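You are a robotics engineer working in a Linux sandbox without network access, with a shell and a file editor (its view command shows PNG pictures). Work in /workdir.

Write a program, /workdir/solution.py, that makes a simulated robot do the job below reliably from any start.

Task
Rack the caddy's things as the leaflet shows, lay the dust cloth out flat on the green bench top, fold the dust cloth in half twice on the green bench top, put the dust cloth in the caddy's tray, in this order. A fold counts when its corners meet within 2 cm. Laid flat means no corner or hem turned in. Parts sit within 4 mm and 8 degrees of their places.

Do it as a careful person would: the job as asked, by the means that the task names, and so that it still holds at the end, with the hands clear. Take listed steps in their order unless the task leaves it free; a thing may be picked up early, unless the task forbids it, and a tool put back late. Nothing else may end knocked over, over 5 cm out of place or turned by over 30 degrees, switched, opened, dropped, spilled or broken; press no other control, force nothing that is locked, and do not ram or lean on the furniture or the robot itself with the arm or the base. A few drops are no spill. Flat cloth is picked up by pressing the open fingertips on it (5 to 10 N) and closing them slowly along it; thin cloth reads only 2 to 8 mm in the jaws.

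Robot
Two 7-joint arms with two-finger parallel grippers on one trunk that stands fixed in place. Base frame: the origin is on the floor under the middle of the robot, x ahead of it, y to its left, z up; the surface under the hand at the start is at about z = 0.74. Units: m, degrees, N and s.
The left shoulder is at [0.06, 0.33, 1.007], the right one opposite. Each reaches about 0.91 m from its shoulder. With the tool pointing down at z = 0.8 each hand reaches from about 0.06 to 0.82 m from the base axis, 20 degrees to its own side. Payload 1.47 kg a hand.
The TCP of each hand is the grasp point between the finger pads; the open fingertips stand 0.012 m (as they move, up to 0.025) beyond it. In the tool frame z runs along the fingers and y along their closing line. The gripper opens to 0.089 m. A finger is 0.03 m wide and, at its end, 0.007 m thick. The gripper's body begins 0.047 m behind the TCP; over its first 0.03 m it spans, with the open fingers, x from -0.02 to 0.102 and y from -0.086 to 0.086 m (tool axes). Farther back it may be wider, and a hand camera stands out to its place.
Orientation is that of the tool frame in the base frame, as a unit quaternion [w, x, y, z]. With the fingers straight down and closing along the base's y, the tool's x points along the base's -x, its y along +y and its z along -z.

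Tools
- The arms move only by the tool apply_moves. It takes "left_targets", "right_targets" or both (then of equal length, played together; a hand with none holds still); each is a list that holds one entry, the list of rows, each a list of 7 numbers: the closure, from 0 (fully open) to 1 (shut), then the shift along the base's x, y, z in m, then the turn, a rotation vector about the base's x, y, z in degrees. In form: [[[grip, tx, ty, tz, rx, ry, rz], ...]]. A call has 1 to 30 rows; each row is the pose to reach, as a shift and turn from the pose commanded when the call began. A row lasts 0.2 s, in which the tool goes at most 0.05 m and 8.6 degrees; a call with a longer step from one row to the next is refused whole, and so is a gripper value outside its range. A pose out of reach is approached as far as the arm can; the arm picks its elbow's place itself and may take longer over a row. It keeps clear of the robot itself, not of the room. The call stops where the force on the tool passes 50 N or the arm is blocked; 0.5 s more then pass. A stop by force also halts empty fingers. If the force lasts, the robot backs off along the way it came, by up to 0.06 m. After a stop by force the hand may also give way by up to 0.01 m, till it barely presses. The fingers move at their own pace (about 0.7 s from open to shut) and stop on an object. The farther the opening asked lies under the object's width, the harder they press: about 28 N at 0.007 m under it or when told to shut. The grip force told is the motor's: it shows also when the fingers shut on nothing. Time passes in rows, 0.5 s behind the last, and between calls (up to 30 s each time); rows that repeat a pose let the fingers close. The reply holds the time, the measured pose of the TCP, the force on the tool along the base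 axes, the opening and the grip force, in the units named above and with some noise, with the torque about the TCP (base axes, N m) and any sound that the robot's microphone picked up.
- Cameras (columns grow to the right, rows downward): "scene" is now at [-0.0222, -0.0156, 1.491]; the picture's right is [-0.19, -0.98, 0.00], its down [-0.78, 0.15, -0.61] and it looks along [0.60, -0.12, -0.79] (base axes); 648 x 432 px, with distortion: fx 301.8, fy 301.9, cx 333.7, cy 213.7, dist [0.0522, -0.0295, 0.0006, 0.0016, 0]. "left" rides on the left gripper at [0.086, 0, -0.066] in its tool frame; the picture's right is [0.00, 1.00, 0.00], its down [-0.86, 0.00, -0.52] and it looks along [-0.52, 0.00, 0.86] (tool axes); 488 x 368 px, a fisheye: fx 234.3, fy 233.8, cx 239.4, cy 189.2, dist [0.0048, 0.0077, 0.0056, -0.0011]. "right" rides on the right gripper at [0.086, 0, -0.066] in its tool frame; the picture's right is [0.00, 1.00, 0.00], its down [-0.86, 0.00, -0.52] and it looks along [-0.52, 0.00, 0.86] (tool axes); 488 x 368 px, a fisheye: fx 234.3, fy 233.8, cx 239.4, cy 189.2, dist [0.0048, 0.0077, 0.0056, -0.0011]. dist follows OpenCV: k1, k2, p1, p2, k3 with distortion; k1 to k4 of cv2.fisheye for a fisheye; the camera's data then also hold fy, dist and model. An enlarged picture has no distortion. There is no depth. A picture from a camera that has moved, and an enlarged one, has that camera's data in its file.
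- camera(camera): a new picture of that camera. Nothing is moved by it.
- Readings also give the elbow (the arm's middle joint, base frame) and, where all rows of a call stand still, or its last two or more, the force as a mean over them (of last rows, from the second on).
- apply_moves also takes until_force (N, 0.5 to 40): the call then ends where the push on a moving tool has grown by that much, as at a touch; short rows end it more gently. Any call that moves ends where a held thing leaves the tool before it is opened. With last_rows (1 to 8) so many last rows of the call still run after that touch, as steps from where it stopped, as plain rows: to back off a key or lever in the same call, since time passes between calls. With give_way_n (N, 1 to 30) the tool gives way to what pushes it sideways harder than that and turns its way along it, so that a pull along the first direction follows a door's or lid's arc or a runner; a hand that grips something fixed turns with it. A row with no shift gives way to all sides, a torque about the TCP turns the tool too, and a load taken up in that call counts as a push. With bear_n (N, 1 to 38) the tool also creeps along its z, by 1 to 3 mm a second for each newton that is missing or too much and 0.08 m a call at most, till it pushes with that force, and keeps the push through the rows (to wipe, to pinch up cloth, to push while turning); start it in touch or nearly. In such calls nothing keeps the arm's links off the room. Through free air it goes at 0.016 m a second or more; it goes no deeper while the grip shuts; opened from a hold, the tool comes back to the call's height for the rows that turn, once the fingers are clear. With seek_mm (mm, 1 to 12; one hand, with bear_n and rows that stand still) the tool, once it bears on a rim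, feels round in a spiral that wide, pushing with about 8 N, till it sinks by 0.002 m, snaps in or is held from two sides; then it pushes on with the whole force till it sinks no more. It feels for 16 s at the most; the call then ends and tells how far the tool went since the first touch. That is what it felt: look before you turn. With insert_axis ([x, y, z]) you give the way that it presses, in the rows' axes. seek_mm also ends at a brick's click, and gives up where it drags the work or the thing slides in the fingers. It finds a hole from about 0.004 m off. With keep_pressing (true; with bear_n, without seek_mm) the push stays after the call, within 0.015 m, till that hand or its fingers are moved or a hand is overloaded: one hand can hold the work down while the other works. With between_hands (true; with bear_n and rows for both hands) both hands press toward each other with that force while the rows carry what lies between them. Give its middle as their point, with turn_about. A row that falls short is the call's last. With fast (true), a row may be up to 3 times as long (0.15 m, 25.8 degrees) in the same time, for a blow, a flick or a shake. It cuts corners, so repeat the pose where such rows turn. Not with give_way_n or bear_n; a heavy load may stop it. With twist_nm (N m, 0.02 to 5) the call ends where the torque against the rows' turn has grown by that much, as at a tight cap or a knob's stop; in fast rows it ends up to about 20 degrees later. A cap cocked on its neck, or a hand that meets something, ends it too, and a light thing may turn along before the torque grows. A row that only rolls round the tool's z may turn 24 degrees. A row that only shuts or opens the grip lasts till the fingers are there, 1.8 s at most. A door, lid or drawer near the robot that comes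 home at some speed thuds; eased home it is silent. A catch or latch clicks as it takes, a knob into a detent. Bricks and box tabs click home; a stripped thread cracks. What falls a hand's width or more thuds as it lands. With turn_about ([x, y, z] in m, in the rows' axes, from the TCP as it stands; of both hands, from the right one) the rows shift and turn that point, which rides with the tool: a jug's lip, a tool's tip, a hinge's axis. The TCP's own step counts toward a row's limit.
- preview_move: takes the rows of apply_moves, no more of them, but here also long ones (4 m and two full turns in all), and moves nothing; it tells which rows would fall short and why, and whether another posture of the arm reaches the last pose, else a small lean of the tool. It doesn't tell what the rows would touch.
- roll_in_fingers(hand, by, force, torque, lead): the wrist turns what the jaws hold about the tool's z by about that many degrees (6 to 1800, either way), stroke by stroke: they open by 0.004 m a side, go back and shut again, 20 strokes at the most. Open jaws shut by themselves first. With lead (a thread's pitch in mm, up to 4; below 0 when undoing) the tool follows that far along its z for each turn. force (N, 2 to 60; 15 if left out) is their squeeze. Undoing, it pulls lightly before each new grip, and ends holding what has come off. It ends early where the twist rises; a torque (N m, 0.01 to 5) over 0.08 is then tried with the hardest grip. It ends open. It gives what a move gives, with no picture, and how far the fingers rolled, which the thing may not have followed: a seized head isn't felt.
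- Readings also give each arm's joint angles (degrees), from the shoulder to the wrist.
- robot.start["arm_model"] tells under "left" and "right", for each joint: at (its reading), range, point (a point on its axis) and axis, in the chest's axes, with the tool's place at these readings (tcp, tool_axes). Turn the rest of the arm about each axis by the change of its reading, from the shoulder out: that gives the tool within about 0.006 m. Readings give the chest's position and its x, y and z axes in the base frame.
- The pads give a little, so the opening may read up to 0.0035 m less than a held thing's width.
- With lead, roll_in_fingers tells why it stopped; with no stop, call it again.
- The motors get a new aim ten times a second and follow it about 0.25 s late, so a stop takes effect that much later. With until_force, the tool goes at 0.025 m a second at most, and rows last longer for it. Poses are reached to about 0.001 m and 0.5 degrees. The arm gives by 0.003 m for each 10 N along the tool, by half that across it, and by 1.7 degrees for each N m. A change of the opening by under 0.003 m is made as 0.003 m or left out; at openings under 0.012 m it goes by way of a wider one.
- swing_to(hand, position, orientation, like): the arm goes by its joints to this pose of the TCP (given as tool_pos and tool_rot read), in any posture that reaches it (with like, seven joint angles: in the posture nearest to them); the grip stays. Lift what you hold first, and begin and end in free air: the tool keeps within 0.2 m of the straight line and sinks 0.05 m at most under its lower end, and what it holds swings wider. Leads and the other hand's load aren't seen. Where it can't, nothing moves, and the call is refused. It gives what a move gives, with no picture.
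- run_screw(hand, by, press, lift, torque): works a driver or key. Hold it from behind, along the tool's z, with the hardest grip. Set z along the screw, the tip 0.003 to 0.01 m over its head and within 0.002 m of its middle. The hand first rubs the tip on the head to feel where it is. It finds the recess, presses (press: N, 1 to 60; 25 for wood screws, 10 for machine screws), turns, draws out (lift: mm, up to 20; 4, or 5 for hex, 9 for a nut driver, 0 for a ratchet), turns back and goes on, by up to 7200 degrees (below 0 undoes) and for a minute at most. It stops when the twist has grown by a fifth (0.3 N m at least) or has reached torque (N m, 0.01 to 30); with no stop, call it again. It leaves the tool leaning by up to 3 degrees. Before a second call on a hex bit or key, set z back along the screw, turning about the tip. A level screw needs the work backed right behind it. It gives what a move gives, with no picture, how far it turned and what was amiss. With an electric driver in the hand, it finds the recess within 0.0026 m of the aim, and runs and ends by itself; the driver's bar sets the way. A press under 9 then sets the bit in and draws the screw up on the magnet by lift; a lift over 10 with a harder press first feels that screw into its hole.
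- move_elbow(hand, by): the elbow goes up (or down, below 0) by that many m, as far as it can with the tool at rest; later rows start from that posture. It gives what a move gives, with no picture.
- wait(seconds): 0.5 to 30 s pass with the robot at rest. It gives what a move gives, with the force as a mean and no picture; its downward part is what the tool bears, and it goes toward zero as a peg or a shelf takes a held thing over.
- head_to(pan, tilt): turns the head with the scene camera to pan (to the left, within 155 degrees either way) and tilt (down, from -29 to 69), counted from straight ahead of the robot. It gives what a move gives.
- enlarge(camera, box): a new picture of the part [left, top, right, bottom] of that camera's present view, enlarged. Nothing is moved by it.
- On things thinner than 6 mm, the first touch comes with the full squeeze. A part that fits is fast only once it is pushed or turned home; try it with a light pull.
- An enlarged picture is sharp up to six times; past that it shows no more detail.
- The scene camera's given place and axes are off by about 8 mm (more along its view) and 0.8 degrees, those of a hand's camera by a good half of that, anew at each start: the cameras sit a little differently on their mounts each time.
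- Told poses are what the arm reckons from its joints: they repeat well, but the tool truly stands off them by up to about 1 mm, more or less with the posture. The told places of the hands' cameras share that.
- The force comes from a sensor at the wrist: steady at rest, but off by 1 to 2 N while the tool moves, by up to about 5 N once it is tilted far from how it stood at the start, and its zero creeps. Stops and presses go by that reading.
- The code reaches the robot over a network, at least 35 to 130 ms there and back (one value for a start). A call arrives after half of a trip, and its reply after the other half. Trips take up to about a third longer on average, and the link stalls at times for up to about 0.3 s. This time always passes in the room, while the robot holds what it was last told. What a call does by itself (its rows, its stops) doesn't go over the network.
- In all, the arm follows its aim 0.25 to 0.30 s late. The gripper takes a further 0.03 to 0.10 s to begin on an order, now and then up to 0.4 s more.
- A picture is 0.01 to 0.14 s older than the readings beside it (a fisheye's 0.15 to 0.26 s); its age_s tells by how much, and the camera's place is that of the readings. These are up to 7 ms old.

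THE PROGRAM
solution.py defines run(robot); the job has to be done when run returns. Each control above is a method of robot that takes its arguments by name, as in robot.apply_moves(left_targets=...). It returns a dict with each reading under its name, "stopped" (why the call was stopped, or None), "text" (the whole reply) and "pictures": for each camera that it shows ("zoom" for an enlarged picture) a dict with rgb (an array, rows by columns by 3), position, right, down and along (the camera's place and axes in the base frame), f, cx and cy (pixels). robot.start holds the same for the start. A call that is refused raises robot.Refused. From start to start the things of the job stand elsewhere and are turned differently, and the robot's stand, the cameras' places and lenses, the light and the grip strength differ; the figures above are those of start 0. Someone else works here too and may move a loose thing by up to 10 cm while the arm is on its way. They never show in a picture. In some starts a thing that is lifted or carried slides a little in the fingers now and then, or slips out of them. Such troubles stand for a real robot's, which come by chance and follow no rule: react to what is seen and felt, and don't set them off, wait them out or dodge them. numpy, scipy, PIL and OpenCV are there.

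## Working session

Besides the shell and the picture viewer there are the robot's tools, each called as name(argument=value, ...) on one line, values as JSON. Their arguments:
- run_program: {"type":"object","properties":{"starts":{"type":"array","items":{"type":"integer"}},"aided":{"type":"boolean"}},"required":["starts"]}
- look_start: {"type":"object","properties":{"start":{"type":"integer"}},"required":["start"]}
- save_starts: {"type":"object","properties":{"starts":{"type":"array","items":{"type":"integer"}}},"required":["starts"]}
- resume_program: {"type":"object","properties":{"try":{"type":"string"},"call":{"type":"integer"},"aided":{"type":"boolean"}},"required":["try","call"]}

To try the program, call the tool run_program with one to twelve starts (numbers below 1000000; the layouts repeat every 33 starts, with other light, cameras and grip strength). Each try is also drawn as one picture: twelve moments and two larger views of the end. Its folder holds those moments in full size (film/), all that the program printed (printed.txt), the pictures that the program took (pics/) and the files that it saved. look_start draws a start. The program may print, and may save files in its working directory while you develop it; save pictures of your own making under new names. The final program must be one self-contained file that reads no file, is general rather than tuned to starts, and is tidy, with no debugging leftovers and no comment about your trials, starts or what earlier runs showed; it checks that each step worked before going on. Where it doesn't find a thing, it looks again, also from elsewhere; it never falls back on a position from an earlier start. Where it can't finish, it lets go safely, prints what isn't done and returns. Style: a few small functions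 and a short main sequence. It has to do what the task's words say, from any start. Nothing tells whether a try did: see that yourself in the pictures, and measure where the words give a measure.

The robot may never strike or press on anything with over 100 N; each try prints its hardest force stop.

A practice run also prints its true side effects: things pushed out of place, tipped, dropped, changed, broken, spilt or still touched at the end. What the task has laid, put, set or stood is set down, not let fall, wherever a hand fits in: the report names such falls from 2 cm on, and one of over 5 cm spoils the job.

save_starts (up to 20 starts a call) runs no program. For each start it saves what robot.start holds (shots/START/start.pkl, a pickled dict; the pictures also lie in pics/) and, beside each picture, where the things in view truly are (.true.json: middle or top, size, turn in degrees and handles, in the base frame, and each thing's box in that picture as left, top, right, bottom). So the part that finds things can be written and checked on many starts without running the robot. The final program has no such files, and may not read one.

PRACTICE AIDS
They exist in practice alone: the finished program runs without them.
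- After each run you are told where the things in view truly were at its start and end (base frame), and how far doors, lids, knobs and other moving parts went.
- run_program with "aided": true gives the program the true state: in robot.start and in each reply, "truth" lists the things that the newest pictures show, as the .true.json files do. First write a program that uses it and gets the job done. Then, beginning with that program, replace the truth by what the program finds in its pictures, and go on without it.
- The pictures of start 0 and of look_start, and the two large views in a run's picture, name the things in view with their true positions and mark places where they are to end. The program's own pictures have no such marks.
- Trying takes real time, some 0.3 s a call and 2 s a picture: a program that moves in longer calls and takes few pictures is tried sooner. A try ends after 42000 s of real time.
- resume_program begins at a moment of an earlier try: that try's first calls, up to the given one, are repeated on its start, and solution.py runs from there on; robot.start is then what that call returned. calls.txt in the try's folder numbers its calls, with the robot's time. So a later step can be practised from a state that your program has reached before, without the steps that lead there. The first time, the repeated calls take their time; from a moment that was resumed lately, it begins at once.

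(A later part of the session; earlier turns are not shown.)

```bash
cd /workdir; cat dev/src/f_cloth.py; cat dev/m_cloth.py; cat dev/debug.py; cat dev/build.sh
```

```text
# -------------------------------------------------------- handling the cloth

HEM_GRIP = 0.026  # how much of a hem the fingers take when it juts over the bench's edge
ELBOW_OUT = {"left": [35, 50, 30, 100, -85, 55, -147],  # postures in which a hand can lean far over at the edge
             "right": [-10, 40, 60, 140, -118, 66, 52]}
VIEW_BOX = [60, 40, 420, 280]


class Zone(NamedTuple):
    """The free part of the bench: its near edge and its middle."""
    edge: float
    y: float


def finger_end(width):
    """How far the fingers stand beyond the TCP at this opening."""
    return np.interp(width, [0, 0.035, 0.05, 0.07, OPEN], [TIP, TIP, 0.0228, 0.0184, 0.012])


def with_width(pose, width, still):
    """The pose at another opening, with the finger on the side still staying where it is."""
    _, closing, fingers = pose.rotation.as_matrix().T
    shift = (closing * np.sign(closing[:2] @ still) * (pose.width - width) / 2
             + fingers * (finger_end(pose.width) - finger_end(width)))
    return pose.moved(shift[:2], shift[2]).but(width=width)


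def poses(rig, hands=SIDE):
    return {hand: rig.pose(hand) for hand in hands}


def check_cloth_held(rig, hands):
    if any(rig.gap(hand) < 0.0006 for hand in hands):
        raise Failed("the cloth is not in the fingers")


def withdraw(rig):
    """Takes both hands up and apart."""
    rig.move({hand: in_reach(hand, pose.moved(0.03 * SIDE[hand] * LEFT).but(z=max(pose.z, 0.87))) for hand, pose in poses(rig).items()})
    rig.swing("left", Pose(0.4, 0.45, 1.0, 0))
    rig.swing("right", Pose(0.45, -0.2, 1.02, 0))
    rig.move({hand: pose.but(width=OPEN) for hand, pose in poses(rig).items()})


def look_down(rig, xy, yaw=0.0):
    pose = Pose(*xy - 0.045 * unit(yaw), 1.045, yaw, *12 * unit(yaw))
    too_far = distance(pose.xy, SHOULDER["right"][:2]) - 0.82
    rig.move({"right": in_reach("right", pose.moved(-max(too_far, 0) * unit(yaw)), unit(yaw))}, rest=1)
    return rig.view("right", VIEW_BOX)


def see_cloth(rig, zone, z=BENCH_Z + 0.002):
    withdraw(rig)
    middle = np.array([zone.edge + CLOTH / 2, zone.y])
    outline = Outline(look_down(rig, middle), middle, z)
    rig.seen(outline, zone)
    return outline


def pressing(hand, xy, z, yaw, width, lean=0):
    """A pose with both fingertips on the plane z, leaning only in the plane between the fingers."""
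    way = unit(wrap(yaw, bearing(hand, xy), 180))
    pose = in_reach(hand, Pose(*xy, z, yaw, *lean * way, width), way, headroom=0.06)
    return pose.moved(up=0.015 * np.sin(np.radians(np.hypot(pose.lean_x, pose.lean_y))))


def touch_down(rig, holds, gap):
    rig.move({hand: [in_reach(hand, hold.but(z=0.88)), hold.moved(up=0.04), hold.moved(up=gap)] for hand, hold in holds.items()})
    for hand, hold in holds.items():
        if not rig.move({hand: hold.moved(up=-0.012)}, step=0.005, until_force=3):
            raise Failed("the fingers felt nothing under them")


def pinch(rig, holds, gap=0.012):
    """Pinches the cloth up with these hands, wider and harder with one that missed it."""
    for force in (8, 10, 12):
        touch_down(rig, holds, gap)
        rig.move(poses(rig, holds), rest=3, bear_n=force)
        rig.move({hand: [pose.but(width=pose.width / 2), pose.but(width=0)] for hand, pose in poses(rig, holds).items()},
                 rest=1, bear_n=force)
        rig.move({hand: pose.moved(up=0.03) for hand, pose in poses(rig, holds).items()}, step=0.015)
        rig.log('pinched', holds)
        holds = {hand: hold.but(width=hold.width + 0.008) for hand, hold in holds.items() if rig.gap(hand) < 0.0006}
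        if not holds:
            return
    raise Failed("the cloth could not be pinched up")


def corner_holds(outline, z):
    """Pinches at the two corners of the outline's near hem."""
    return {hand: pressing(hand, outline.corner(NEAR, side) + turned((0.029, -side * inset), outline.yaw), z, outline.yaw + 92, 0.045, lean)
            for (hand, side), inset, lean in zip(SIDE.items(), (0.01, 0.02), (0, 30))}


def hang_and_lay(rig, zone):
    """Hangs the cloth taut from its held corners and lays it toward the robot.

    The hands open beyond the bench's edge, where the pinched hem can spring out.
    """
    start = poses(rig)
    span = start["left"].xy - start["right"].xy
    middle, half, askew = start["right"].xy + span / 2, distance(span, 0) / 2 - 0.004, wrap(heading(span) - 90)

    def pair(xy, z, half, askew=0.0):
        return {hand: in_reach(hand, Pose(*xy + SIDE[hand] * half * unit(90 + askew), z, 90 * round(pose.yaw / 90) + askew, width=0))
                for hand, pose in start.items()}

    def follow(pairs, **options):
        rig.move({hand: [pair[hand] for pair in pairs] for hand in SIDE}, **options)

    free = np.array([0.52, zone.y])
    rig.move({hand: in_reach(hand, pose.but(z=0.93)) for hand, pose in start.items()}, step=0.035)
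    follow([pair(0.7 * middle + 0.3 * free, 1.09, half, 0.6 * askew), pair(free, 1.1, half)], step=0.04)
    check_cloth_held(rig, SIDE)
    follow([pair(free, 1.1, CLOTH / 2)], step=0.005, until_force=2)
    half = distance(rig.pose("left").xy, rig.pose("right").xy) / 2 - 0.003
    rig.log(f'taut {half:.3f}', SIDE)
    way = [pair((zone.edge + x, zone.y) * np.ones(2), z, half) for x, z in ((0.3, 1.06), (0.25, 1.005), (0.02, 0.775), (-0.03, 0.75))]
    follow(way[:1], step=0.035, rest=1)
    follow(way[1:], step=0.025)
    check_cloth_held(rig, SIDE)
    rig.move({hand: pose.but(width=0.05) for hand, pose in poses(rig).items()}, rest=1)
    rig.move({hand: pose.moved(-0.01 * AWAY, 0.06) for hand, pose in poses(rig).items()}, step=0.02)


def draw_in(rig, outline, places):
    """Draws the spread cloth along with a fingertip on each far corner, till these are at their places."""
    shifts = {hand: places[hand] - outline.corner(FAR, side) for hand, side in SIDE.items()}
    ends = {hand: Pose(*places[hand] - (0.024, side * 0.028), BENCH_Z + 0.004, -90 * side, 10, 0, 0) for hand, side in SIDE.items()}
    touch_down(rig, {hand: in_reach(hand, end, AWAY, 0.06).moved(-shifts[hand]) for hand, end in ends.items()}, 0.012)
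    rig.move(poses(rig), rest=2, bear_n=5)
    rig.move({hand: pose.moved(shifts[hand]) for hand, pose in poses(rig).items()}, step=0.008, bear_n=5)
    rig.log('drawn', SIDE)


def spread_cloth(rig, zone, holds):
    """Lays the cloth out flat; gives its outline."""
    places = {hand: np.array([zone.edge + CLOTH + 0.006, zone.y + side * (CLOTH / 2 - 0.002)]) for hand, side in SIDE.items()}
    pinch(rig, holds, gap=0.03)
    for _ in range(2):
        hang_and_lay(rig, zone)
        outline = see_cloth(rig, zone)
        for _ in range(2):
            draw_in(rig, outline, places)
            outline = see_cloth(rig, zone)
            if all(distance(outline.corner(FAR, side), places[hand]) < 0.012 for hand, side in SIDE.items()):
                break
        if outline.dent() < 0.016:
            return outline
        pinch(rig, corner_holds(outline, BENCH_Z + 0.002))
    raise Failed("the cloth would not lie flat")


def fold_once(rig, zone, outline):
    """Lifts the cloth by its middle line and lays it away from the robot, the right corners jutting over the edge."""
    width = 0.05
    middles = {hand: (outline.corner(NEAR, side) + outline.corner(FAR, side)) / 2 - 0.005 * AWAY for hand, side in SIDE.items()}
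    way = heading(middles["left"] - middles["right"])
    pinch(rig, {hand: pressing(hand, middles[hand] - side * 0.025 * unit(way), BENCH_Z + 0.002, way + 90 * (side + 1), width)
                for hand, side in SIDE.items()})
    start, hang = poses(rig), (CLOTH - width) / 2
    half = distance(start["left"].xy, start["right"].xy) / 2
    jut = {"left": -0.01, "right": HEM_GRIP}

    def pair(x, z):
        return {hand: in_reach(hand, Pose(zone.edge + x - jut[hand], zone.y + side * half, BENCH_Z + z, -90 * side - 6, width=0))
                for hand, side in SIDE.items()}

    rig.move({hand: in_reach(hand, pose.but(z=BENCH_Z + hang + 0.025)) for hand, pose in start.items()}, step=0.02)
    rig.move(pair(-0.02, hang + 0.02), step=0.025, rest=1)
    way = [pair(x, z) for x, z in ((-0.015, hang - 0.03), (0.03, hang - 0.045), (hang - 0.045, 0.04), (hang, 0.012))]
    rig.move({hand: [step[hand] for step in way] for hand in SIDE}, step=0.02)
    check_cloth_held(rig, SIDE)


def free_crease(rig, hands):
    """Lets a pinched crease go and strokes it down."""
    rig.move({hand: pose.but(width=0.024) for hand, pose in poses(rig, hands).items()}, rest=1)
    rig.move({hand: [in_reach(hand, pose.moved(x * AWAY, z)) for x, z in ((0, 0.008), (0.03, 0.012), (0.03, 0.06))]
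              for hand, pose in poses(rig, hands).items()}, step=0.012)


def grip_hem(rig, hand, zone, y):
    """Comes up under the hems that jut over the edge and shuts on their faces."""
    hold = Pose(zone.edge - 0.004, y, BENCH_Z + 0.002, 90, 50, 0, 0)
    wide = with_width(hold, 0.085, -AWAY)
    rig.swing(hand, wide.moved((-0.02, 0.03 * SIDE[hand]), 0.1), ELBOW_OUT[hand])
    note('joints', rig.readings[hand + '_joint angles'])
    rig.move({hand: [wide.moved(x * AWAY, z) for x, z in ((-0.03, 0.07), (-0.03, -0.02), (-0.018, -0.042), (-0.002, -0.042))]}, step=0.02)
    arc = ((-0.002, -0.032), (-0.008, -0.022), (-0.011, -0.011), (-0.008, -0.002), (0, 0))
    rig.move({hand: [wide.moved(x * AWAY, z) for x, z in arc]}, step=0.005)
    rig.move({hand: [with_width(hold, width, -AWAY) for width in np.linspace(0.075, 0, 7)]}, rest=2)
    rig.log('hem', [hand]); rig.view(hand); _corners(rig, 'hem')
    check_cloth_held(rig, [hand])


def free_hem(rig, hand, back):
    """Opens the upper finger and draws the lower one out from under the hems."""
    opened = with_width(rig.pose(hand), 0.03, back)
    rig.move({hand: opened}, rest=1)
    rig.move({hand: [opened.moved(0.015 * back), opened.moved(0.03 * back, 0.02), opened.moved(0.035 * back, 0.06)]}, step=0.01)


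def pinch_crease(rig, end, way):
    """Pinches the strip's crease near its right end, the finger on the cloth standing still."""
    hold = pressing("right", end + turned((-0.008, 0.028), way), BENCH_Z + 0.002, way + 90, 0.05)
    if VARIANT == 1:
        hold = pressing("right", end + turned((-0.035, 0.012), way), BENCH_Z + 0.002, way, 0.05)
    touch_down(rig, {"right": hold}, 0.025)
    rig.move(poses(rig, ["right"]), rest=3, bear_n=7)
    pose = rig.pose("right")
    still = unit(way + 90) if VARIANT == 1 else -unit(way)
    rig.move({"right": [with_width(pose, width, still) for width in np.linspace(0.044, 0, 6)]}, rest=2, bear_n=7)
    rig.log('crease', SIDE)


def fold_again(rig, zone, hem, crease):
    """Folds the strip's right end onto its left; hem and crease are its corners, from right to left."""
    along = (hem[1] - hem[0]) / distance(*hem)
    way = heading(along) - 90
    grip_hem(rig, "left", zone, hem[0][1] + 0.027)
    if VARIANT != 2:
        pinch_crease(rig, crease[0], way)
    near, far = rig.pose("left"), rig.pose("right")

    def mirrored(xy, ends):
        offset = xy - ends[0]
        return ends[1] + offset - 2 * (offset @ along) * along

    goals = {"left": Pose(*mirrored(near.xy, hem) + 0.006 * unit(way), BENCH_Z + 0.016, 270 + 2 * way, *38 * unit(2 * way), 0),
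             "right": Pose(*mirrored(far.xy, crease), BENCH_Z + 0.016, far.yaw - 180 * (VARIANT != 1), width=0)}

    def between(start, goal, share, z, turn):
        pose = Pose(*np.add(start, share * np.subtract(goal, start)))
        return pose.but(z=BENCH_Z + z, yaw=start.yaw + turn * (goal.yaw - start.yaw))

    arch = ((0.02, 0.025, 0.08), (0.1, 0.06, 0.3), (0.25, 0.1, 0.45), (0.5, 0.12, 0.5), (0.75, 0.1, 0.58), (0.9, 0.06, 0.75), (0.97, 0.03, 0.95), (1, 0.016, 1))
    for part in (arch[:4], arch[4:]):
        rig.move({"left": [between(near, goals["left"], *key) for key in part],
                  "right": [in_reach("right", between(far.but(lean_x=0, lean_y=0), goals["right"], *key)) for key in part]}, step=0.02, roll=True)
        rig.log('arch', SIDE); note('joints', rig.readings['left_joint angles'], rig.readings['right_joint angles'])
        rig.peek((zone.edge + 0.08, zone.y + 0.05), 0.15)
    check_cloth_held(rig, ["left"])
    if VARIANT == 1:
        rig.grip("right", 0.03)
        pose = rig.pose("right")
        rig.move({"right": [pose.moved(0.04 * along, 0.006), in_reach("right", pose.moved(0.04 * along, 0.06))]}, step=0.012)
    else:
        free_crease(rig, ["right"])
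    free_hem(rig, "left", -unit(way))


def push_to_edge(rig, zone, packet):
    """Pushes the folded cloth by its creases till its hems jut over the edge."""
    depth = packet.corner(FAR, 1)[0] - packet.corner(NEAR, 1)[0]
    start = in_reach("right", Pose(*packet.point(packet.size[0] / 2 + 0.035, 0), BENCH_Z + 0.003, packet.yaw / 2, width=0), AWAY, 0.06)
    start = start.moved(up=0.015 * np.sin(np.radians(start.lean_x)) + finger_end(OPEN) - TIP).but(width=OPEN)
    end = start.moved(-(0.02 + packet.corner(NEAR, 1)[0] - zone.edge + HEM_GRIP + 0.002) * AWAY)
    rig.move({"right": [start.moved(up=0.06), start]})
    rig.move({"right": [end, end.moved(0.01 * AWAY), end.moved(0.01 * AWAY, 0.04)]}, step=0.008)


def lift_packet(rig, zone, packet):
    """Takes the folded cloth by its four hems."""
    grip_hem(rig, "right", zone, packet.corner(NEAR, 1)[1] - INSET)
    hold = rig.pose("right")
    rig.move({"right": [hold.moved(0.01 * AWAY, 0.04), hold.moved(0.06 * AWAY, 0.12).but(lean_x=35), hold.moved(0.12 * AWAY, 0.2).but(lean_x=20)]}, step=0.02)
    rig.peek((zone.edge + 0.1, hold.y), 0.14, 0.85)
    check_cloth_held(rig, ["right"])


def lay_packet(rig, centre, yaw, floor):
    """Lays the hanging packet round this centre, its creases toward yaw."""
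    def pose(x, z, lean):
        return Pose(*placed((x, CLOTH / 4 - INSET), np.r_[centre, yaw]), floor + z, yaw + 90, *lean * unit(yaw), 0)

    rig.move({"right": [in_reach("right", pose(0.09, z, 15)) for z in (0.25, 0.17)]}, step=0.025, rest=1)
    way = ((0.08, 0.15, 15), (0.05, 0.13, 17), (-0.005, 0.085, 20), (-0.04, 0.04, 24), (HEM_GRIP - CLOTH / 4, 0.012, 26))
    rig.move({"right": [in_reach("right", pose(*key)) for key in way]}, step=0.015)
    rig.peek(centre, 0.13)
    opened = with_width(rig.pose("right"), 0.03, unit(yaw))
    rig.move({"right": opened}, rest=1)
    rig.move({"right": [opened.moved(-0.008 * unit(yaw), 0.015), in_reach("right", opened.moved(-0.02 * unit(yaw), 0.06))]}, step=0.01)
VARIANT=START//33%3; INSET=(0.05,0.08)[START//99%2]
def run(robot):
    rig=begin(robot); note('VARIANT',VARIANT,'INSET',INSET)
    try:
        rig.park('left'); rig.call('head_to',pan=0,tilt=50); X0[0]=rig.true('green bench top')[0]['top'][0]-0.32
        survey=survey_caddy(rig,calibrate(rig,find_caddy(rig)))
        scene=rig.view('scene'); heap=Outline(scene,(0.62,0.25),0.76); top=placed(CADDY_CORNERS,survey.frame)[:,1].max()
        y=min(heap.rim[:,1].min()-0.215,np.clip(top+0.2,-0.05,0)); need=top-(y-0.2)
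        if need>0.012: survey=slide_caddy(rig,survey,survey.frame[:2]-[0,need])
        edge=bench_edge(look_down(rig,np.array([bench_edge(scene,0)+0.15,y])),y); zone=Zone(edge,y); note('zone',edge,y,'true',X0[0])
        heap=Outline(look_down(rig,heap.centre,bearing('right',heap.centre)),heap.centre,0.75)
        note('heap',heap.corner(NEAR,1)-[X0[0],0],heap.corner(NEAR,-1)-[X0[0],0],heap.yaw); _corners(rig,'heap')
        holds=corner_holds(heap,0.7465)
        for h in('right','left'): rig.swing(h,in_reach(h,holds[h].but(z=0.9)))
        outline=spread_cloth(rig,zone,holds); note('FLAT')
        fold_once(rig,zone,outline)
        if VARIANT==2:
            free_crease(rig,['left']); rig.move({'left':in_reach('left',rig.pose('left').moved((0,0.08),0.08))}); rig.peek((edge+0.1,y),0.2)
            C=np.array(rig.true('dust cloth')[0]['own_corners']); C=C[np.argsort(C[:,1])]; C[:,0]=np.where(C[:,0]<edge,edge-np.hypot(C[:,0]-edge,C[:,2]-.741),C[:,0])
            hem=[C[:2,:2].mean(0),C[2:,:2].mean(0)]; crease=[h+0.165*unit(heading(hem[1]-hem[0])-90) for h in hem]
        else:
            free_crease(rig,SIDE); strip=see_cloth(rig,zone,0.742)
            hem,crease=([strip.corner(end,side) for side in(-1,1)] for end in(NEAR,FAR))
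        note('FOLD1',(np.array([*hem,*crease])-[X0[0],0]).round(3).tolist())
        fold_again(rig,zone,hem,crease); packet=see_cloth(rig,zone,0.746); note('FOLD2')
        push_to_edge(rig,zone,packet); packet=see_cloth(rig,zone,0.746); note('PUSHED')
        lift_packet(rig,zone,packet); lay_packet(rig,np.array([zone.edge+0.17,zone.y]),0,BENCH_Z); see_cloth(rig,zone,0.746); note('CARRIED')
    except Failed as e: print('FAILED',e); rig.log('fail',SIDE); rig.view('scene'); rig.view('right')

import os,sys
np.set_printoptions(suppress=True,precision=4,linewidth=200)
START=int('0'+''.join(c for c in os.getcwd().split('start')[-1].split('_')[0] if c.isdigit()))
def note(*a): print(*[round(float(x),4) if isinstance(x,(float,np.floating)) else x for x in a])
def _log(s,tag='',hands=('right',)):
    r=s.readings; print(f"{tag} t={r['t']}",*[f"{h[0]}:{np.round(s.pose(h)[:3],4).tolist()} {np.round(s.pose(h)[3:6]).tolist()} F{r[h+'_contact_force']} T{r[h+'_torque']} w{r[h+'_gripper_width']} g{r[h+'_grip_force']}" for h in hands],r.get('sound',''))
def _true(s,n): return [t for t in s.readings.get('truth',[]) if t['name']==n]
def _check(s,thing,spot):
    c=[t for t in s.readings.get('truth',[]) if all(w in t['name'] for w in thing.name.split())]
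    if c: t=min(c,key=lambda t:distance(t['centre'][:2],spot[:2])); print('  truth',thing.name,'off',((spot[:2]-t['centre'][:2])*1000).round(1),'top',t['foot_top_z'][1],'tip',round(s.pose('right').z,4),'tilt',t['tilt'],'yaw',t['yaw'])
Rig.log=_log; Rig.true=_true; Rig.check=_check
_call=Rig.call
def call(s,tool,**k):
    r=_call(s,tool,**k)
    if r.get('stopped') and 'as much as' not in r['stopped']: print('STOPPED',r['stopped'][:120])
    return r
Rig.call=call
def begin(robot):
    if '/runs/' in os.getcwd(): sys.stdout=open('log.txt','w',buffering=1)
    return Rig(robot)
SCORES=[]
def _items(s): return [t for t in s.readings.get('truth',[]) if any(w in t['name'] for w in('pot','tape','sleeve','sponge')) and 'goal' not in t['name']]
def _audit(s,sv):
    print('survey t',s.readings['t'],'racked',len(sv.racked),'loose',len(sv.loose),' '.join(f"{n[:2]}{'?' if h>0.1 else ''}:{a}/{b}" for n,h,a,b in SCORES if a>0.3)); SCORES.clear()
    T=s.true("caddy's tray")
    if T:
        f=np.r_[T[0]['top'][:2],T[0]['yaw']]; print('  cerr',((sv.frame-f)[:2]*1000).round(1),round(wrap(sv.frame[2]-f[2]),1),'items',' '.join(f"{t['name'][:2]}{tuple(int(round(x)) for x in turned(t['centre'][:2]-f[:2],-f[2])*1000)}".replace(' ','')+(f"T{t['tilt']}" if t['tilt']>3 else '') for t in sorted(_items(s),key=lambda t:t['name'])))
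        for th,sp in sv.loose.items():
            c=[t for t in _items(s) if all(w in t['name'] for w in th.name.split())]
            e=min([distance(t['centre'][:2],sp[:2]) for t in c],default=9)
            if e>0.006: print('  WRONG',th.name,round(e,4))
Rig.audit=_audit
def _corners(s,tag):
    T=s.true('dust cloth')
    if T:
        C=np.array(T[0]['own_corners']); x0=X0[0]
        print(' ',tag,'true',((C-[x0,0,.74])*1000).round().astype(int).tolist(),'top',T[0]['top_z'],'open',T[0]['lies_open'],'spread',round(1000*max(distance(a[:2],b[:2]) for a in C for b in C)))
def _seen(s,o,zone):
    print('seen t',s.readings['t'],'c',((o.centre-[X0[0],0])*1000).round(),'size',(o.size*1000).round(),'yaw',round(o.yaw,1),'area',round(o.area/CLOTH**2,3),'dent',round(o.dent()*1000)); _corners(s,'')
def _peek(s,xy,r,z=0.76):
    if not hasattr(s,'head'): s.head=s.view('scene')
    X=np.r_[xy,z]; u,v=s.head.pixels(X); k=302*r/distance(X,s.head.position)
    s.call('enlarge',camera='scene',box=[int(max(0,u-1.5*k)),int(max(0,v-k)),int(min(648,u+1.5*k)),int(min(432,v+k))]); _corners(s,'peek')
X0=[0]; Rig.seen=_seen; Rig.peek=_peek
_move=Rig.move
def move(s,paths,*a,**k):
    r=_move(s,paths,*a,**k)
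    if not k.get('until_force') and not k.get('bear_n'):
        for h,p in paths.items():
            p=Pose(*np.atleast_2d(p)[-1]); q=s.pose(h); e=distance(p[:3],q[:3]); t=np.degrees((p.rotation*q.rotation.inv()).magnitude())
            if e>0.004 or t>2: print('SHORT',h,sys._getframe(1).f_code.co_name,np.round(p,3),round(e,3),round(t),s.readings[h+'_joint angles'])
    return r
Rig.move=move
#!/bin/bash
# usage: build.sh MAIN.py  (dev build)
cd /workdir; cat dev/src/[a-y]_*.py dev/debug.py "$@" > solution.py; python3 -c "import ast;ast.parse(open('solution.py').read())"
```

```bash
cd /workdir; cat dev/src/b_vision.py dev/src/c_caddy.py dev/src/e_sight.py
```

```text
# ------------------------------------------------------------------- vision

BENCH_COLOUR = np.array([105, 120, 85], np.float32)  # all pictures are balanced to this


class View:
    """A picture and its camera. mount is the camera's shift and turn from its told place."""

    def __init__(self, picture, mount):
        self.picture, self.mount = picture, mount
        self.rgb = picture["rgb"].astype(np.float32) + 1
        self.axes = np.array([picture["right"], picture["down"], picture["along"]])
        self.position = np.array(picture["position"])

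    def pixels(self, points, mount=None):
        mount = self.mount if mount is None else mount
        local = ((points - self.position) @ self.axes.T - mount[:3]) @ Rotation.from_rotvec(mount[3:]).as_matrix()
        flat = local[..., :2] / np.maximum(local[..., 2:], 1e-3)
        radius = np.linalg.norm(flat, axis=-1, keepdims=True) + 1e-9
        model, k = self.picture.get("model"), self.picture.get("dist")
        if model == "fisheye":
            angle = np.arctan(radius)
            flat = flat * angle / radius * np.polyval([*k[::-1], 1], angle ** 2)
        elif model == "radial":
            square, skew = np.minimum(radius ** 2, 2.5), np.array([k[3], k[2]])
            flat = flat * (np.polyval([k[4], k[1], k[0], 1], square) + 2 * (flat @ skew)[..., None]) + square * skew
        focus = [self.picture["f"], self.picture.get("fy", self.picture["f"])]
        return flat * focus + [self.picture["cx"], self.picture["cy"]]

    def plan(self, points, z):
        """The colours at these points of a level plane; black outside the picture."""
        pixels = self.pixels(np.dstack([points, np.full(points.shape[:2], z)]))
        return cv2.remap(self.rgb, pixels.astype(np.float32), None, cv2.INTER_LINEAR)


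def grid(centre, half, cell):
    """Points of a level rectangle: x along the columns, y along the rows."""
    x, y = (np.arange(-h, h, cell) for h in np.broadcast_to(half, 2))
    return np.dstack(np.meshgrid(x, y)) + centre


def chroma(rgb):
    rgb = np.log(np.maximum(rgb, 1.0))
    return rgb[..., ::2] - rgb[..., 1:2]


def likeness(rgb, colour, spread):
    return np.exp(-0.5 * (distance(chroma(rgb), chroma(np.array(colour, float))) / spread) ** 2)


def bench_colour(view):
    """The commonest of the greener colours on the plane of the bench."""
    rgb = view.plan(grid((0.7, 0), (0.3, 0.55), 0.008), BENCH_Z).reshape(-1, 3)
    rgb = rgb[rgb.min(axis=1) > 20]
    greenness = -chroma(rgb).max(axis=1)
    return np.median(rgb[greenness > np.percentile(greenness, 98) - 0.09], axis=0)


def side_edges(corners, z, count):
    """Edge samples (x, y, z, inward x, inward y) along a face that lies left of these corners."""
    samples = []
    for a, b in zip(corners, corners[1:]):
        inward = unit(heading(np.subtract(b, a)) + 90)
        samples += [(*point, z, *inward) for point in np.linspace(a, b, count + 2)[1:-1]]
    return np.array(samples)


def box_edges(centre, half, z, count, hole=False):
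    corners = centre + np.multiply(half, [(-1, -1), (1, -1), (1, 1), (-1, 1), (-1, -1)])
    return side_edges(corners[::-1] if hole else corners, z, count)


def round_edges(centre, radius, z, count, hole=False):
    outward = unit(np.arange(count) * 360 / count).T
    return np.c_[centre + radius * outward, np.full(count, z), outward if hole else -outward]


def edges_at(edges, frame):
    return np.c_[placed(edges[:, :2], frame), edges[:, 2], turned(edges[:, 3:], frame[2])]


def match_edges(shade, points, edges, yaws):
    """For each point of a plan: how well a bright face with these edges fits there, and at what yaw."""
    cell = points[0, 1, 0] - points[0, 0, 0]
    slope = np.dstack(np.gradient(cv2.GaussianBlur(shade.astype(np.float32), (0, 0), 1.0))[::-1])
    slope /= np.linalg.norm(slope, axis=2, keepdims=True) + 4
    half = int(distance(edges[:, :2], 0).max() / cell) + 2
    scores = []
    for yaw in yaws:
        samples = edges_at(edges, (0, 0, yaw))
        kernel = np.zeros((2 * half + 1, 2 * half + 1, 2), np.float32)
        np.add.at(kernel, tuple(np.round(samples[:, 1::-1].T / cell).astype(int) + half), samples[:, 3:])
        scores.append(sum(cv2.filter2D(slope[..., i], -1, kernel[..., i], borderType=cv2.BORDER_CONSTANT)
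                          for i in range(2)) / len(edges))
    return np.max(scores, axis=0), np.array(yaws)[np.argmax(scores, axis=0)]


def trace_edges(view, shade, edges, mount, span):
    """Seeks the edges within span pixels: which are found, where, their normals, how many are in view."""
    points, inward = edges[:, :3], np.c_[edges[:, 3:], np.zeros(len(edges))]
    pixels = view.pixels(points, mount)
    along = view.pixels(points + 1e-3 * np.cross(inward, [0, 0, 1]), mount) - pixels
    along /= np.linalg.norm(along, axis=1, keepdims=True) + 1e-9
    across = along[:, ::-1] * [1, -1]
    offsets = np.arange(-span, span + 0.1, 0.5)
    lines = [pixels[:, None] + offsets[:, None] * across[:, None] + s * along[:, None] for s in (-1.5, 0, 1.5)]
    values = map_coordinates(shade, np.array(lines).T[::-1], order=1, cval=-1e4).mean(axis=2).T
    slope = np.gradient(values, 0.5, axis=1)
    peak = slope.argmax(axis=1).clip(1, len(offsets) - 2)
    before, top, after = (slope[np.arange(len(peak)), peak + d] for d in (-1, 0, 1))
    side_hidden = ((view.position - points) * inward).sum(axis=1) > -0.015
    in_view = side_hidden & (values.min(axis=1) > -300)
    found = in_view & (top > 4) & (top >= before) & (top >= after)
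    offset = offsets[peak] + 0.25 * (before - after) / np.minimum(before - 2 * top + after, -1e-6)
    return found, (pixels + offset[:, None] * across)[found], across[found], in_view.sum()


def fit_edges(views, shading, edges, frame, spans, mount_play=1e-6):
    """Fits a frame (x, y, yaw) and the camera's mount to the edges; adds the share of them that fit."""
    shades = [cv2.GaussianBlur(shading(view.rgb).astype(np.float32), (0, 0), 0.7) for view in views]
    guess = state = np.r_[frame, views[0].mount]
    play = np.r_[0.02, 0.02, 10, np.repeat([mount_play, 2 * mount_play], 3)]
    for span in spans:
        traces = [trace_edges(view, shade, edges_at(edges, state), state[3:], span) for view, shade in zip(views, shades)]

        def misses(trial):
            points = edges_at(edges, trial)[:, :3]
            return np.concatenate([((view.pixels(points[found], trial[3:]) - pixels) * normals).sum(axis=1)
                                   for view, (found, pixels, normals, _) in zip(views, traces)])

        slopes = np.array([(misses(state + change) - misses(state)) / 0.01 for change in 0.01 * np.diag(play)]).T
        for tolerance in (span / 2, span / 4, span / 8, span / 8):
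            miss = misses(state)
            weighted = slopes.T / (1 + (miss / tolerance) ** 2)
            state = state - play * np.linalg.solve(weighted @ slopes + np.eye(9), weighted @ miss + (state - guess) / play)
    return state[:3], state[3:], np.sum(abs(misses(state)) < 0.8) / max(sum(t[3] for t in traces), len(edges) / 3)


# ------------------------------------------------- the caddy and its things
# The caddy's frame has its origin in the middle of the tray and y toward the rack.

TRAY_Z, RACK_Z, WALL_Z, PIN_Z = 0.746, 0.766, 0.776, 0.811
CADDY_MIDDLE = np.array([0, 0.057])
CADDY_CORNERS = np.array([(-0.118, -0.118), (0.118, -0.118), (0.118, 0.232), (-0.118, 0.232)])
CADDY_EDGES = np.vstack([
    side_edges([(-0.118, 0.115), *CADDY_CORNERS[:2], (0.118, 0.115)], WALL_Z, 20),
    side_edges([(0.118, 0.125), *CADDY_CORNERS[2:], (-0.118, 0.125)], RACK_Z, 16),
    box_edges((0, 0), (0.112, 0.112), WALL_Z, 20, hole=True),
    box_edges((0.03, 0.2033), (0.0285, 0.0135), RACK_Z, 6, hole=True),
    *(round_edges((x, 0.1468), 0.022, RACK_Z, 24, hole=True) for x in (-0.072, 0, 0.072))])
CADDY_WALLS = box_edges((0, 0), (0.115, 0.115), WALL_Z, 21)
CADDY_COLUMNS = np.array([(-0.036, 0.2033, 0.012, PIN_Z), (-0.09, 0.2033, 0.004, PIN_Z), (0.09, 0.2033, 0.004, PIN_Z),
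                          *((x, y, 0.003, WALL_Z) for x, y in CADDY_WALLS[:, :2]),  # x, y, radius, top
                          *((x, 0.174, 0.062, RACK_Z) for x in (-0.06, 0, 0.06))])


@dataclass(eq=False)
class Thing:
    name: str
    colour: tuple      # of its top
    edges: np.ndarray  # of its top
    width: float
    height: float
    squeeze: float     # how far under its width the jaws are asked to close
    place: tuple       # in the caddy's frame
    seat: float        # the height of its foot when racked
    entry: float       # the height at which its foot meets the rack
    round: bool = True

    @property
    def radius(self):
        return self.width / 2 if self.round else 0.029

    def shading(self, rgb):
        return likeness(rgb, self.colour, 0.22) * rgb.sum(axis=-1) * (80 / sum(self.colour))


TAPE = np.vstack([round_edges((0, 0), 0.024, 0, 36), round_edges((0, 0), 0.014, 0, 18, hole=True)])
SLEEVE = np.vstack([round_edges((0, 0), 0.0175, 0, 36), round_edges((0, 0), 0.0085, 0, 18, hole=True)])
POT, SPONGE = round_edges((0, 0), 0.021, 0, 36), box_edges((0, 0), (0.024, 0.009), 0, 12)
THINGS = [  # in the leaflet's order
    Thing("yellow tape", (175, 149, 49), TAPE, 0.048, 0.024, 0.005, (-0.036, 0.2033), RACK_Z, PIN_Z),
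    Thing("purple tape", (105, 77, 103), TAPE, 0.048, 0.024, 0.005, (-0.036, 0.2033), RACK_Z + 0.024, PIN_Z),
    Thing("sponge", (176, 148, 47), SPONGE, 0.024, 0.075, 0.011, (0.03, 0.2033), TRAY_Z, RACK_Z, round=False),
    Thing("sleeve", (158, 151, 116), SLEEVE, 0.035, 0.1, 0.008, (0.09, 0.2033), RACK_Z, PIN_Z),
    Thing("sleeve", (158, 151, 116), SLEEVE, 0.035, 0.1, 0.008, (-0.09, 0.2033), RACK_Z, PIN_Z),
    Thing("blue pot", (91, 101, 129), POT, 0.042, 0.056, 0.005, (-0.072, 0.1468), TRAY_Z, RACK_Z),
    Thing("green pot", (83, 119, 63), POT, 0.042, 0.056, 0.005, (0, 0.1468), TRAY_Z, RACK_Z),
    Thing("red pot", (155, 70, 56), POT, 0.042, 0.056, 0.005, (0.072, 0.1468), TRAY_Z, RACK_Z)]


def woodiness(rgb):
    return rgb @ np.array([1, -0.5, -0.3], np.float32)


def search_caddy(view, centre, half):
    """The caddy's rough frame within half of centre."""
    points = grid(centre, np.add(half, 0.25), 0.004)
    score, yaw = match_edges(woodiness(view.plan(points, 0.772)), points, CADDY_EDGES, np.arange(-180, 180, 3))
    best = np.unravel_index(score.argmax(), score.shape)
    return np.r_[points[best], yaw[best]]


def fit_caddy(view, guess):
    """The caddy's frame in this view, or None."""
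    frame, _, share = fit_edges([view], woodiness, CADDY_EDGES, guess, (6, 3, 2))
    if share < 0.5:
        frame, _, share = fit_edges([view], woodiness, CADDY_EDGES, search_caddy(view, guess[:2], 0.12), (8, 6, 3, 2))
    note('caddy', frame, share)
    return frame if share > 0.4 else None


def find_top(view, thing, z, centre, half, avoid=()):
    """The frame of the thing's top on the plane z within half of centre, or None."""
    points = grid(centre, half + 0.035, 0.0015)
    edges = thing.edges + [0, 0, z, 0, 0]
    score, yaw = match_edges(thing.shading(view.plan(points, z)), points, edges, range(0, 1 if thing.round else 180, 4))
    score[abs(points - centre).max(axis=2) > half] = 0
    for spot in avoid:
        score[distance(points, spot[:2]) < 0.033] = 0
    best = np.unravel_index(score.argmax(), score.shape)
    frame, _, share = fit_edges([view], thing.shading, edges, np.r_[points[best], yaw[best]], (4, 3, 2))
    SCORES.append((thing.name, round(half, 3), round(float(score[best]), 2), round(float(share), 2)))
    return frame if score[best] > 0.45 and share > 0.45 else None


class Survey:
    """The caddy's frame, its racked things and where the loose ones stand, from one view."""

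    def __init__(self, view, frame):
        self.frame, self.loose = frame, {}
        self.racked = [thing for thing in THINGS if self._seated(view, thing)]
        if THINGS[1] in self.racked:  # the purple tape hides the yellow one that bears it
            self.racked = list(dict.fromkeys([THINGS[0], *self.racked]))
        for thing in THINGS:
            taken = [*(placed(t.place, frame) for t in (thing, *self.racked)), *self.loose.values()]
            spot = thing not in self.racked and find_top(view, thing, TRAY_Z + thing.height, frame[:2], 0.2, taken)
            if isinstance(spot, np.ndarray):
                self.loose[thing] = spot

    def _seated(self, view, thing):
        place = placed(thing.place, self.frame)
        top = find_top(view, thing, thing.seat + thing.height, place, 0.006)
        return top is not None and distance(top[:2], place) < 0.005

    def obstacles(self, apart_from=(0, 0), by=0.015):
        """Upright columns (x, y, radius, top) that the hand has to miss."""
        columns = np.array([
            *np.c_[placed(CADDY_COLUMNS[:, :2], self.frame), CADDY_COLUMNS[:, 2:]],
            *((*placed(t.place, self.frame), t.radius, t.seat + t.height) for t in self.racked),
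            *((*spot[:2], t.radius, TRAY_Z + t.height) for t, spot in self.loose.items())])
        return columns[distance(columns[:, :2], apart_from) > by]


def overview(frame, yaw):
    return in_reach("right", Pose(*placed((0, 0.04), frame) - 0.016 * unit(yaw), 0.95, yaw))


def find_caddy(rig):
    """The caddy's rough frame, from the head."""
    rig.park("right")
    frame = search_caddy(rig.view("scene"), (0.62, -0.3), (0.25, 0.5))
    rig.swing("right", overview(frame, bearing("right", frame[:2])))
    return frame


def calibrate(rig, guess):
    """Finds how the right camera sits on its mount, from three sides; gives the caddy's frame."""
    views = []
    for turn in (0, -80, 80):
        rig.move({"right": overview(guess, bearing("right", guess[:2]) + turn)}, rest=1)
        views.append(rig.view("right"))
    guess = search_caddy(views[0], guess[:2], 0.12)
    frame, mount, share = fit_edges(views, woodiness, CADDY_EDGES, guess, (10, 6, 4, 3, 2), 0.004)
    note('mount', mount * 1000, share)
    if share < 0.5:
        raise Failed("the caddy was not found")
    rig.mounts["right"] = mount
    return frame


def survey_caddy(rig, guess):
    """Looks at the caddy from one side after another, till all its things are accounted for."""
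    surveys = []
    for turn in (0, 180, 90, 270):
        yaw = wrap(guess[2], bearing("right", guess[:2]), 180) + turn
        yaw = bearing("right", guess[:2]) + np.clip(wrap(yaw - bearing("right", guess[:2])), -150, 150)
        rig.move({"right": overview(guess, yaw)}, rest=1)
        view = rig.view("right")
        frame = fit_caddy(view, guess)
        guess = find_caddy(rig) if frame is None else frame
        if frame is not None:
            surveys.append(Survey(view, frame))
            rig.audit(surveys[-1])
            if len(surveys[-1].racked) + len(surveys[-1].loose) == len(THINGS):
                break
    if not surveys:
        raise Failed("the caddy was not found")
    return max(surveys, key=lambda survey: len(survey.racked) + len(survey.loose))


# --------------------------------------------------------- seeing the cloth

CLOTH = 0.34  # its side
CLOTH_COLOUR = (170, 102, 32)
AWAY, LEFT = np.eye(2)
NEAR, FAR = -1, 1


class Outline:
    """The cloth's outline on the plane z: its area, its corners and the rectangle of its sides."""

    def __init__(self, view, centre, z):
        points = grid(centre, 0.35, 0.001)
        mask = likeness(cv2.GaussianBlur(view.plan(points, z), (0, 0), 1.0), CLOTH_COLOUR, 0.42) > 0.5
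        mask = cv2.morphologyEx(mask.astype(np.uint8), cv2.MORPH_OPEN, np.ones((5, 5)))
        contour = max(cv2.findContours(mask, cv2.RETR_EXTERNAL, cv2.CHAIN_APPROX_NONE)[0], key=cv2.contourArea, default=None)
        self.area = 0 if contour is None else cv2.contourArea(contour) * 1e-6
        if self.area < 0.1 * CLOTH ** 2:
            raise Failed("the cloth was not found")
        self.rim = points[0, 0] + 0.001 * contour[:, 0]
        middle, _, angle = cv2.minAreaRect(contour)
        box = np.r_[points[0, 0] + 0.001 * np.array(middle), wrap(angle, 0, 90)]
        local = turned(self.rim - box[:2], -box[2])
        central = abs(local) < 0.7 * local.max(axis=0)
        sides = np.array([[np.median(local[central[:, 1 - k] & (sign * local[:, k] > 0), k]) for k in (0, 1)] for sign in (-1, 1)])
        self.centre, self.yaw, self.size = placed(sides.mean(axis=0), box), box[2], sides[1] - sides[0]

    def point(self, away, left):
        return placed((away, left), np.r_[self.centre, self.yaw])

    def corner(self, end, side):
        return self.rim[np.argmax(self.rim @ turned((end, 1.3 * side), self.yaw))]

    def dent(self):
        """How far the worst corner or hem falls short of the spread cloth's."""
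        local = abs(turned(self.rim - self.centre, -self.yaw))
        corners = [distance(self.rim, self.point(end * CLOTH / 2, side * CLOTH / 2)).min() for end in (-1, 1) for side in (-1, 1)]
        return max(CLOTH / 2 - local.max(axis=1).min(), *corners, *(CLOTH - self.size))


def bench_edge(view, y):
    """Where the bench's green top begins."""
    points = grid((0.45, y), (0.27, 0.2), 0.001)
    green = np.percentile(likeness(view.plan(points, BENCH_Z), BENCH_COLOUR, 0.19), 70, axis=0) > 0.5
    first = np.flatnonzero(np.convolve(green, np.ones(20), "valid") == 20)
    if not first.size:
        raise Failed("the bench was not found")
    return points[0, first[0], 0] + 0.007
```

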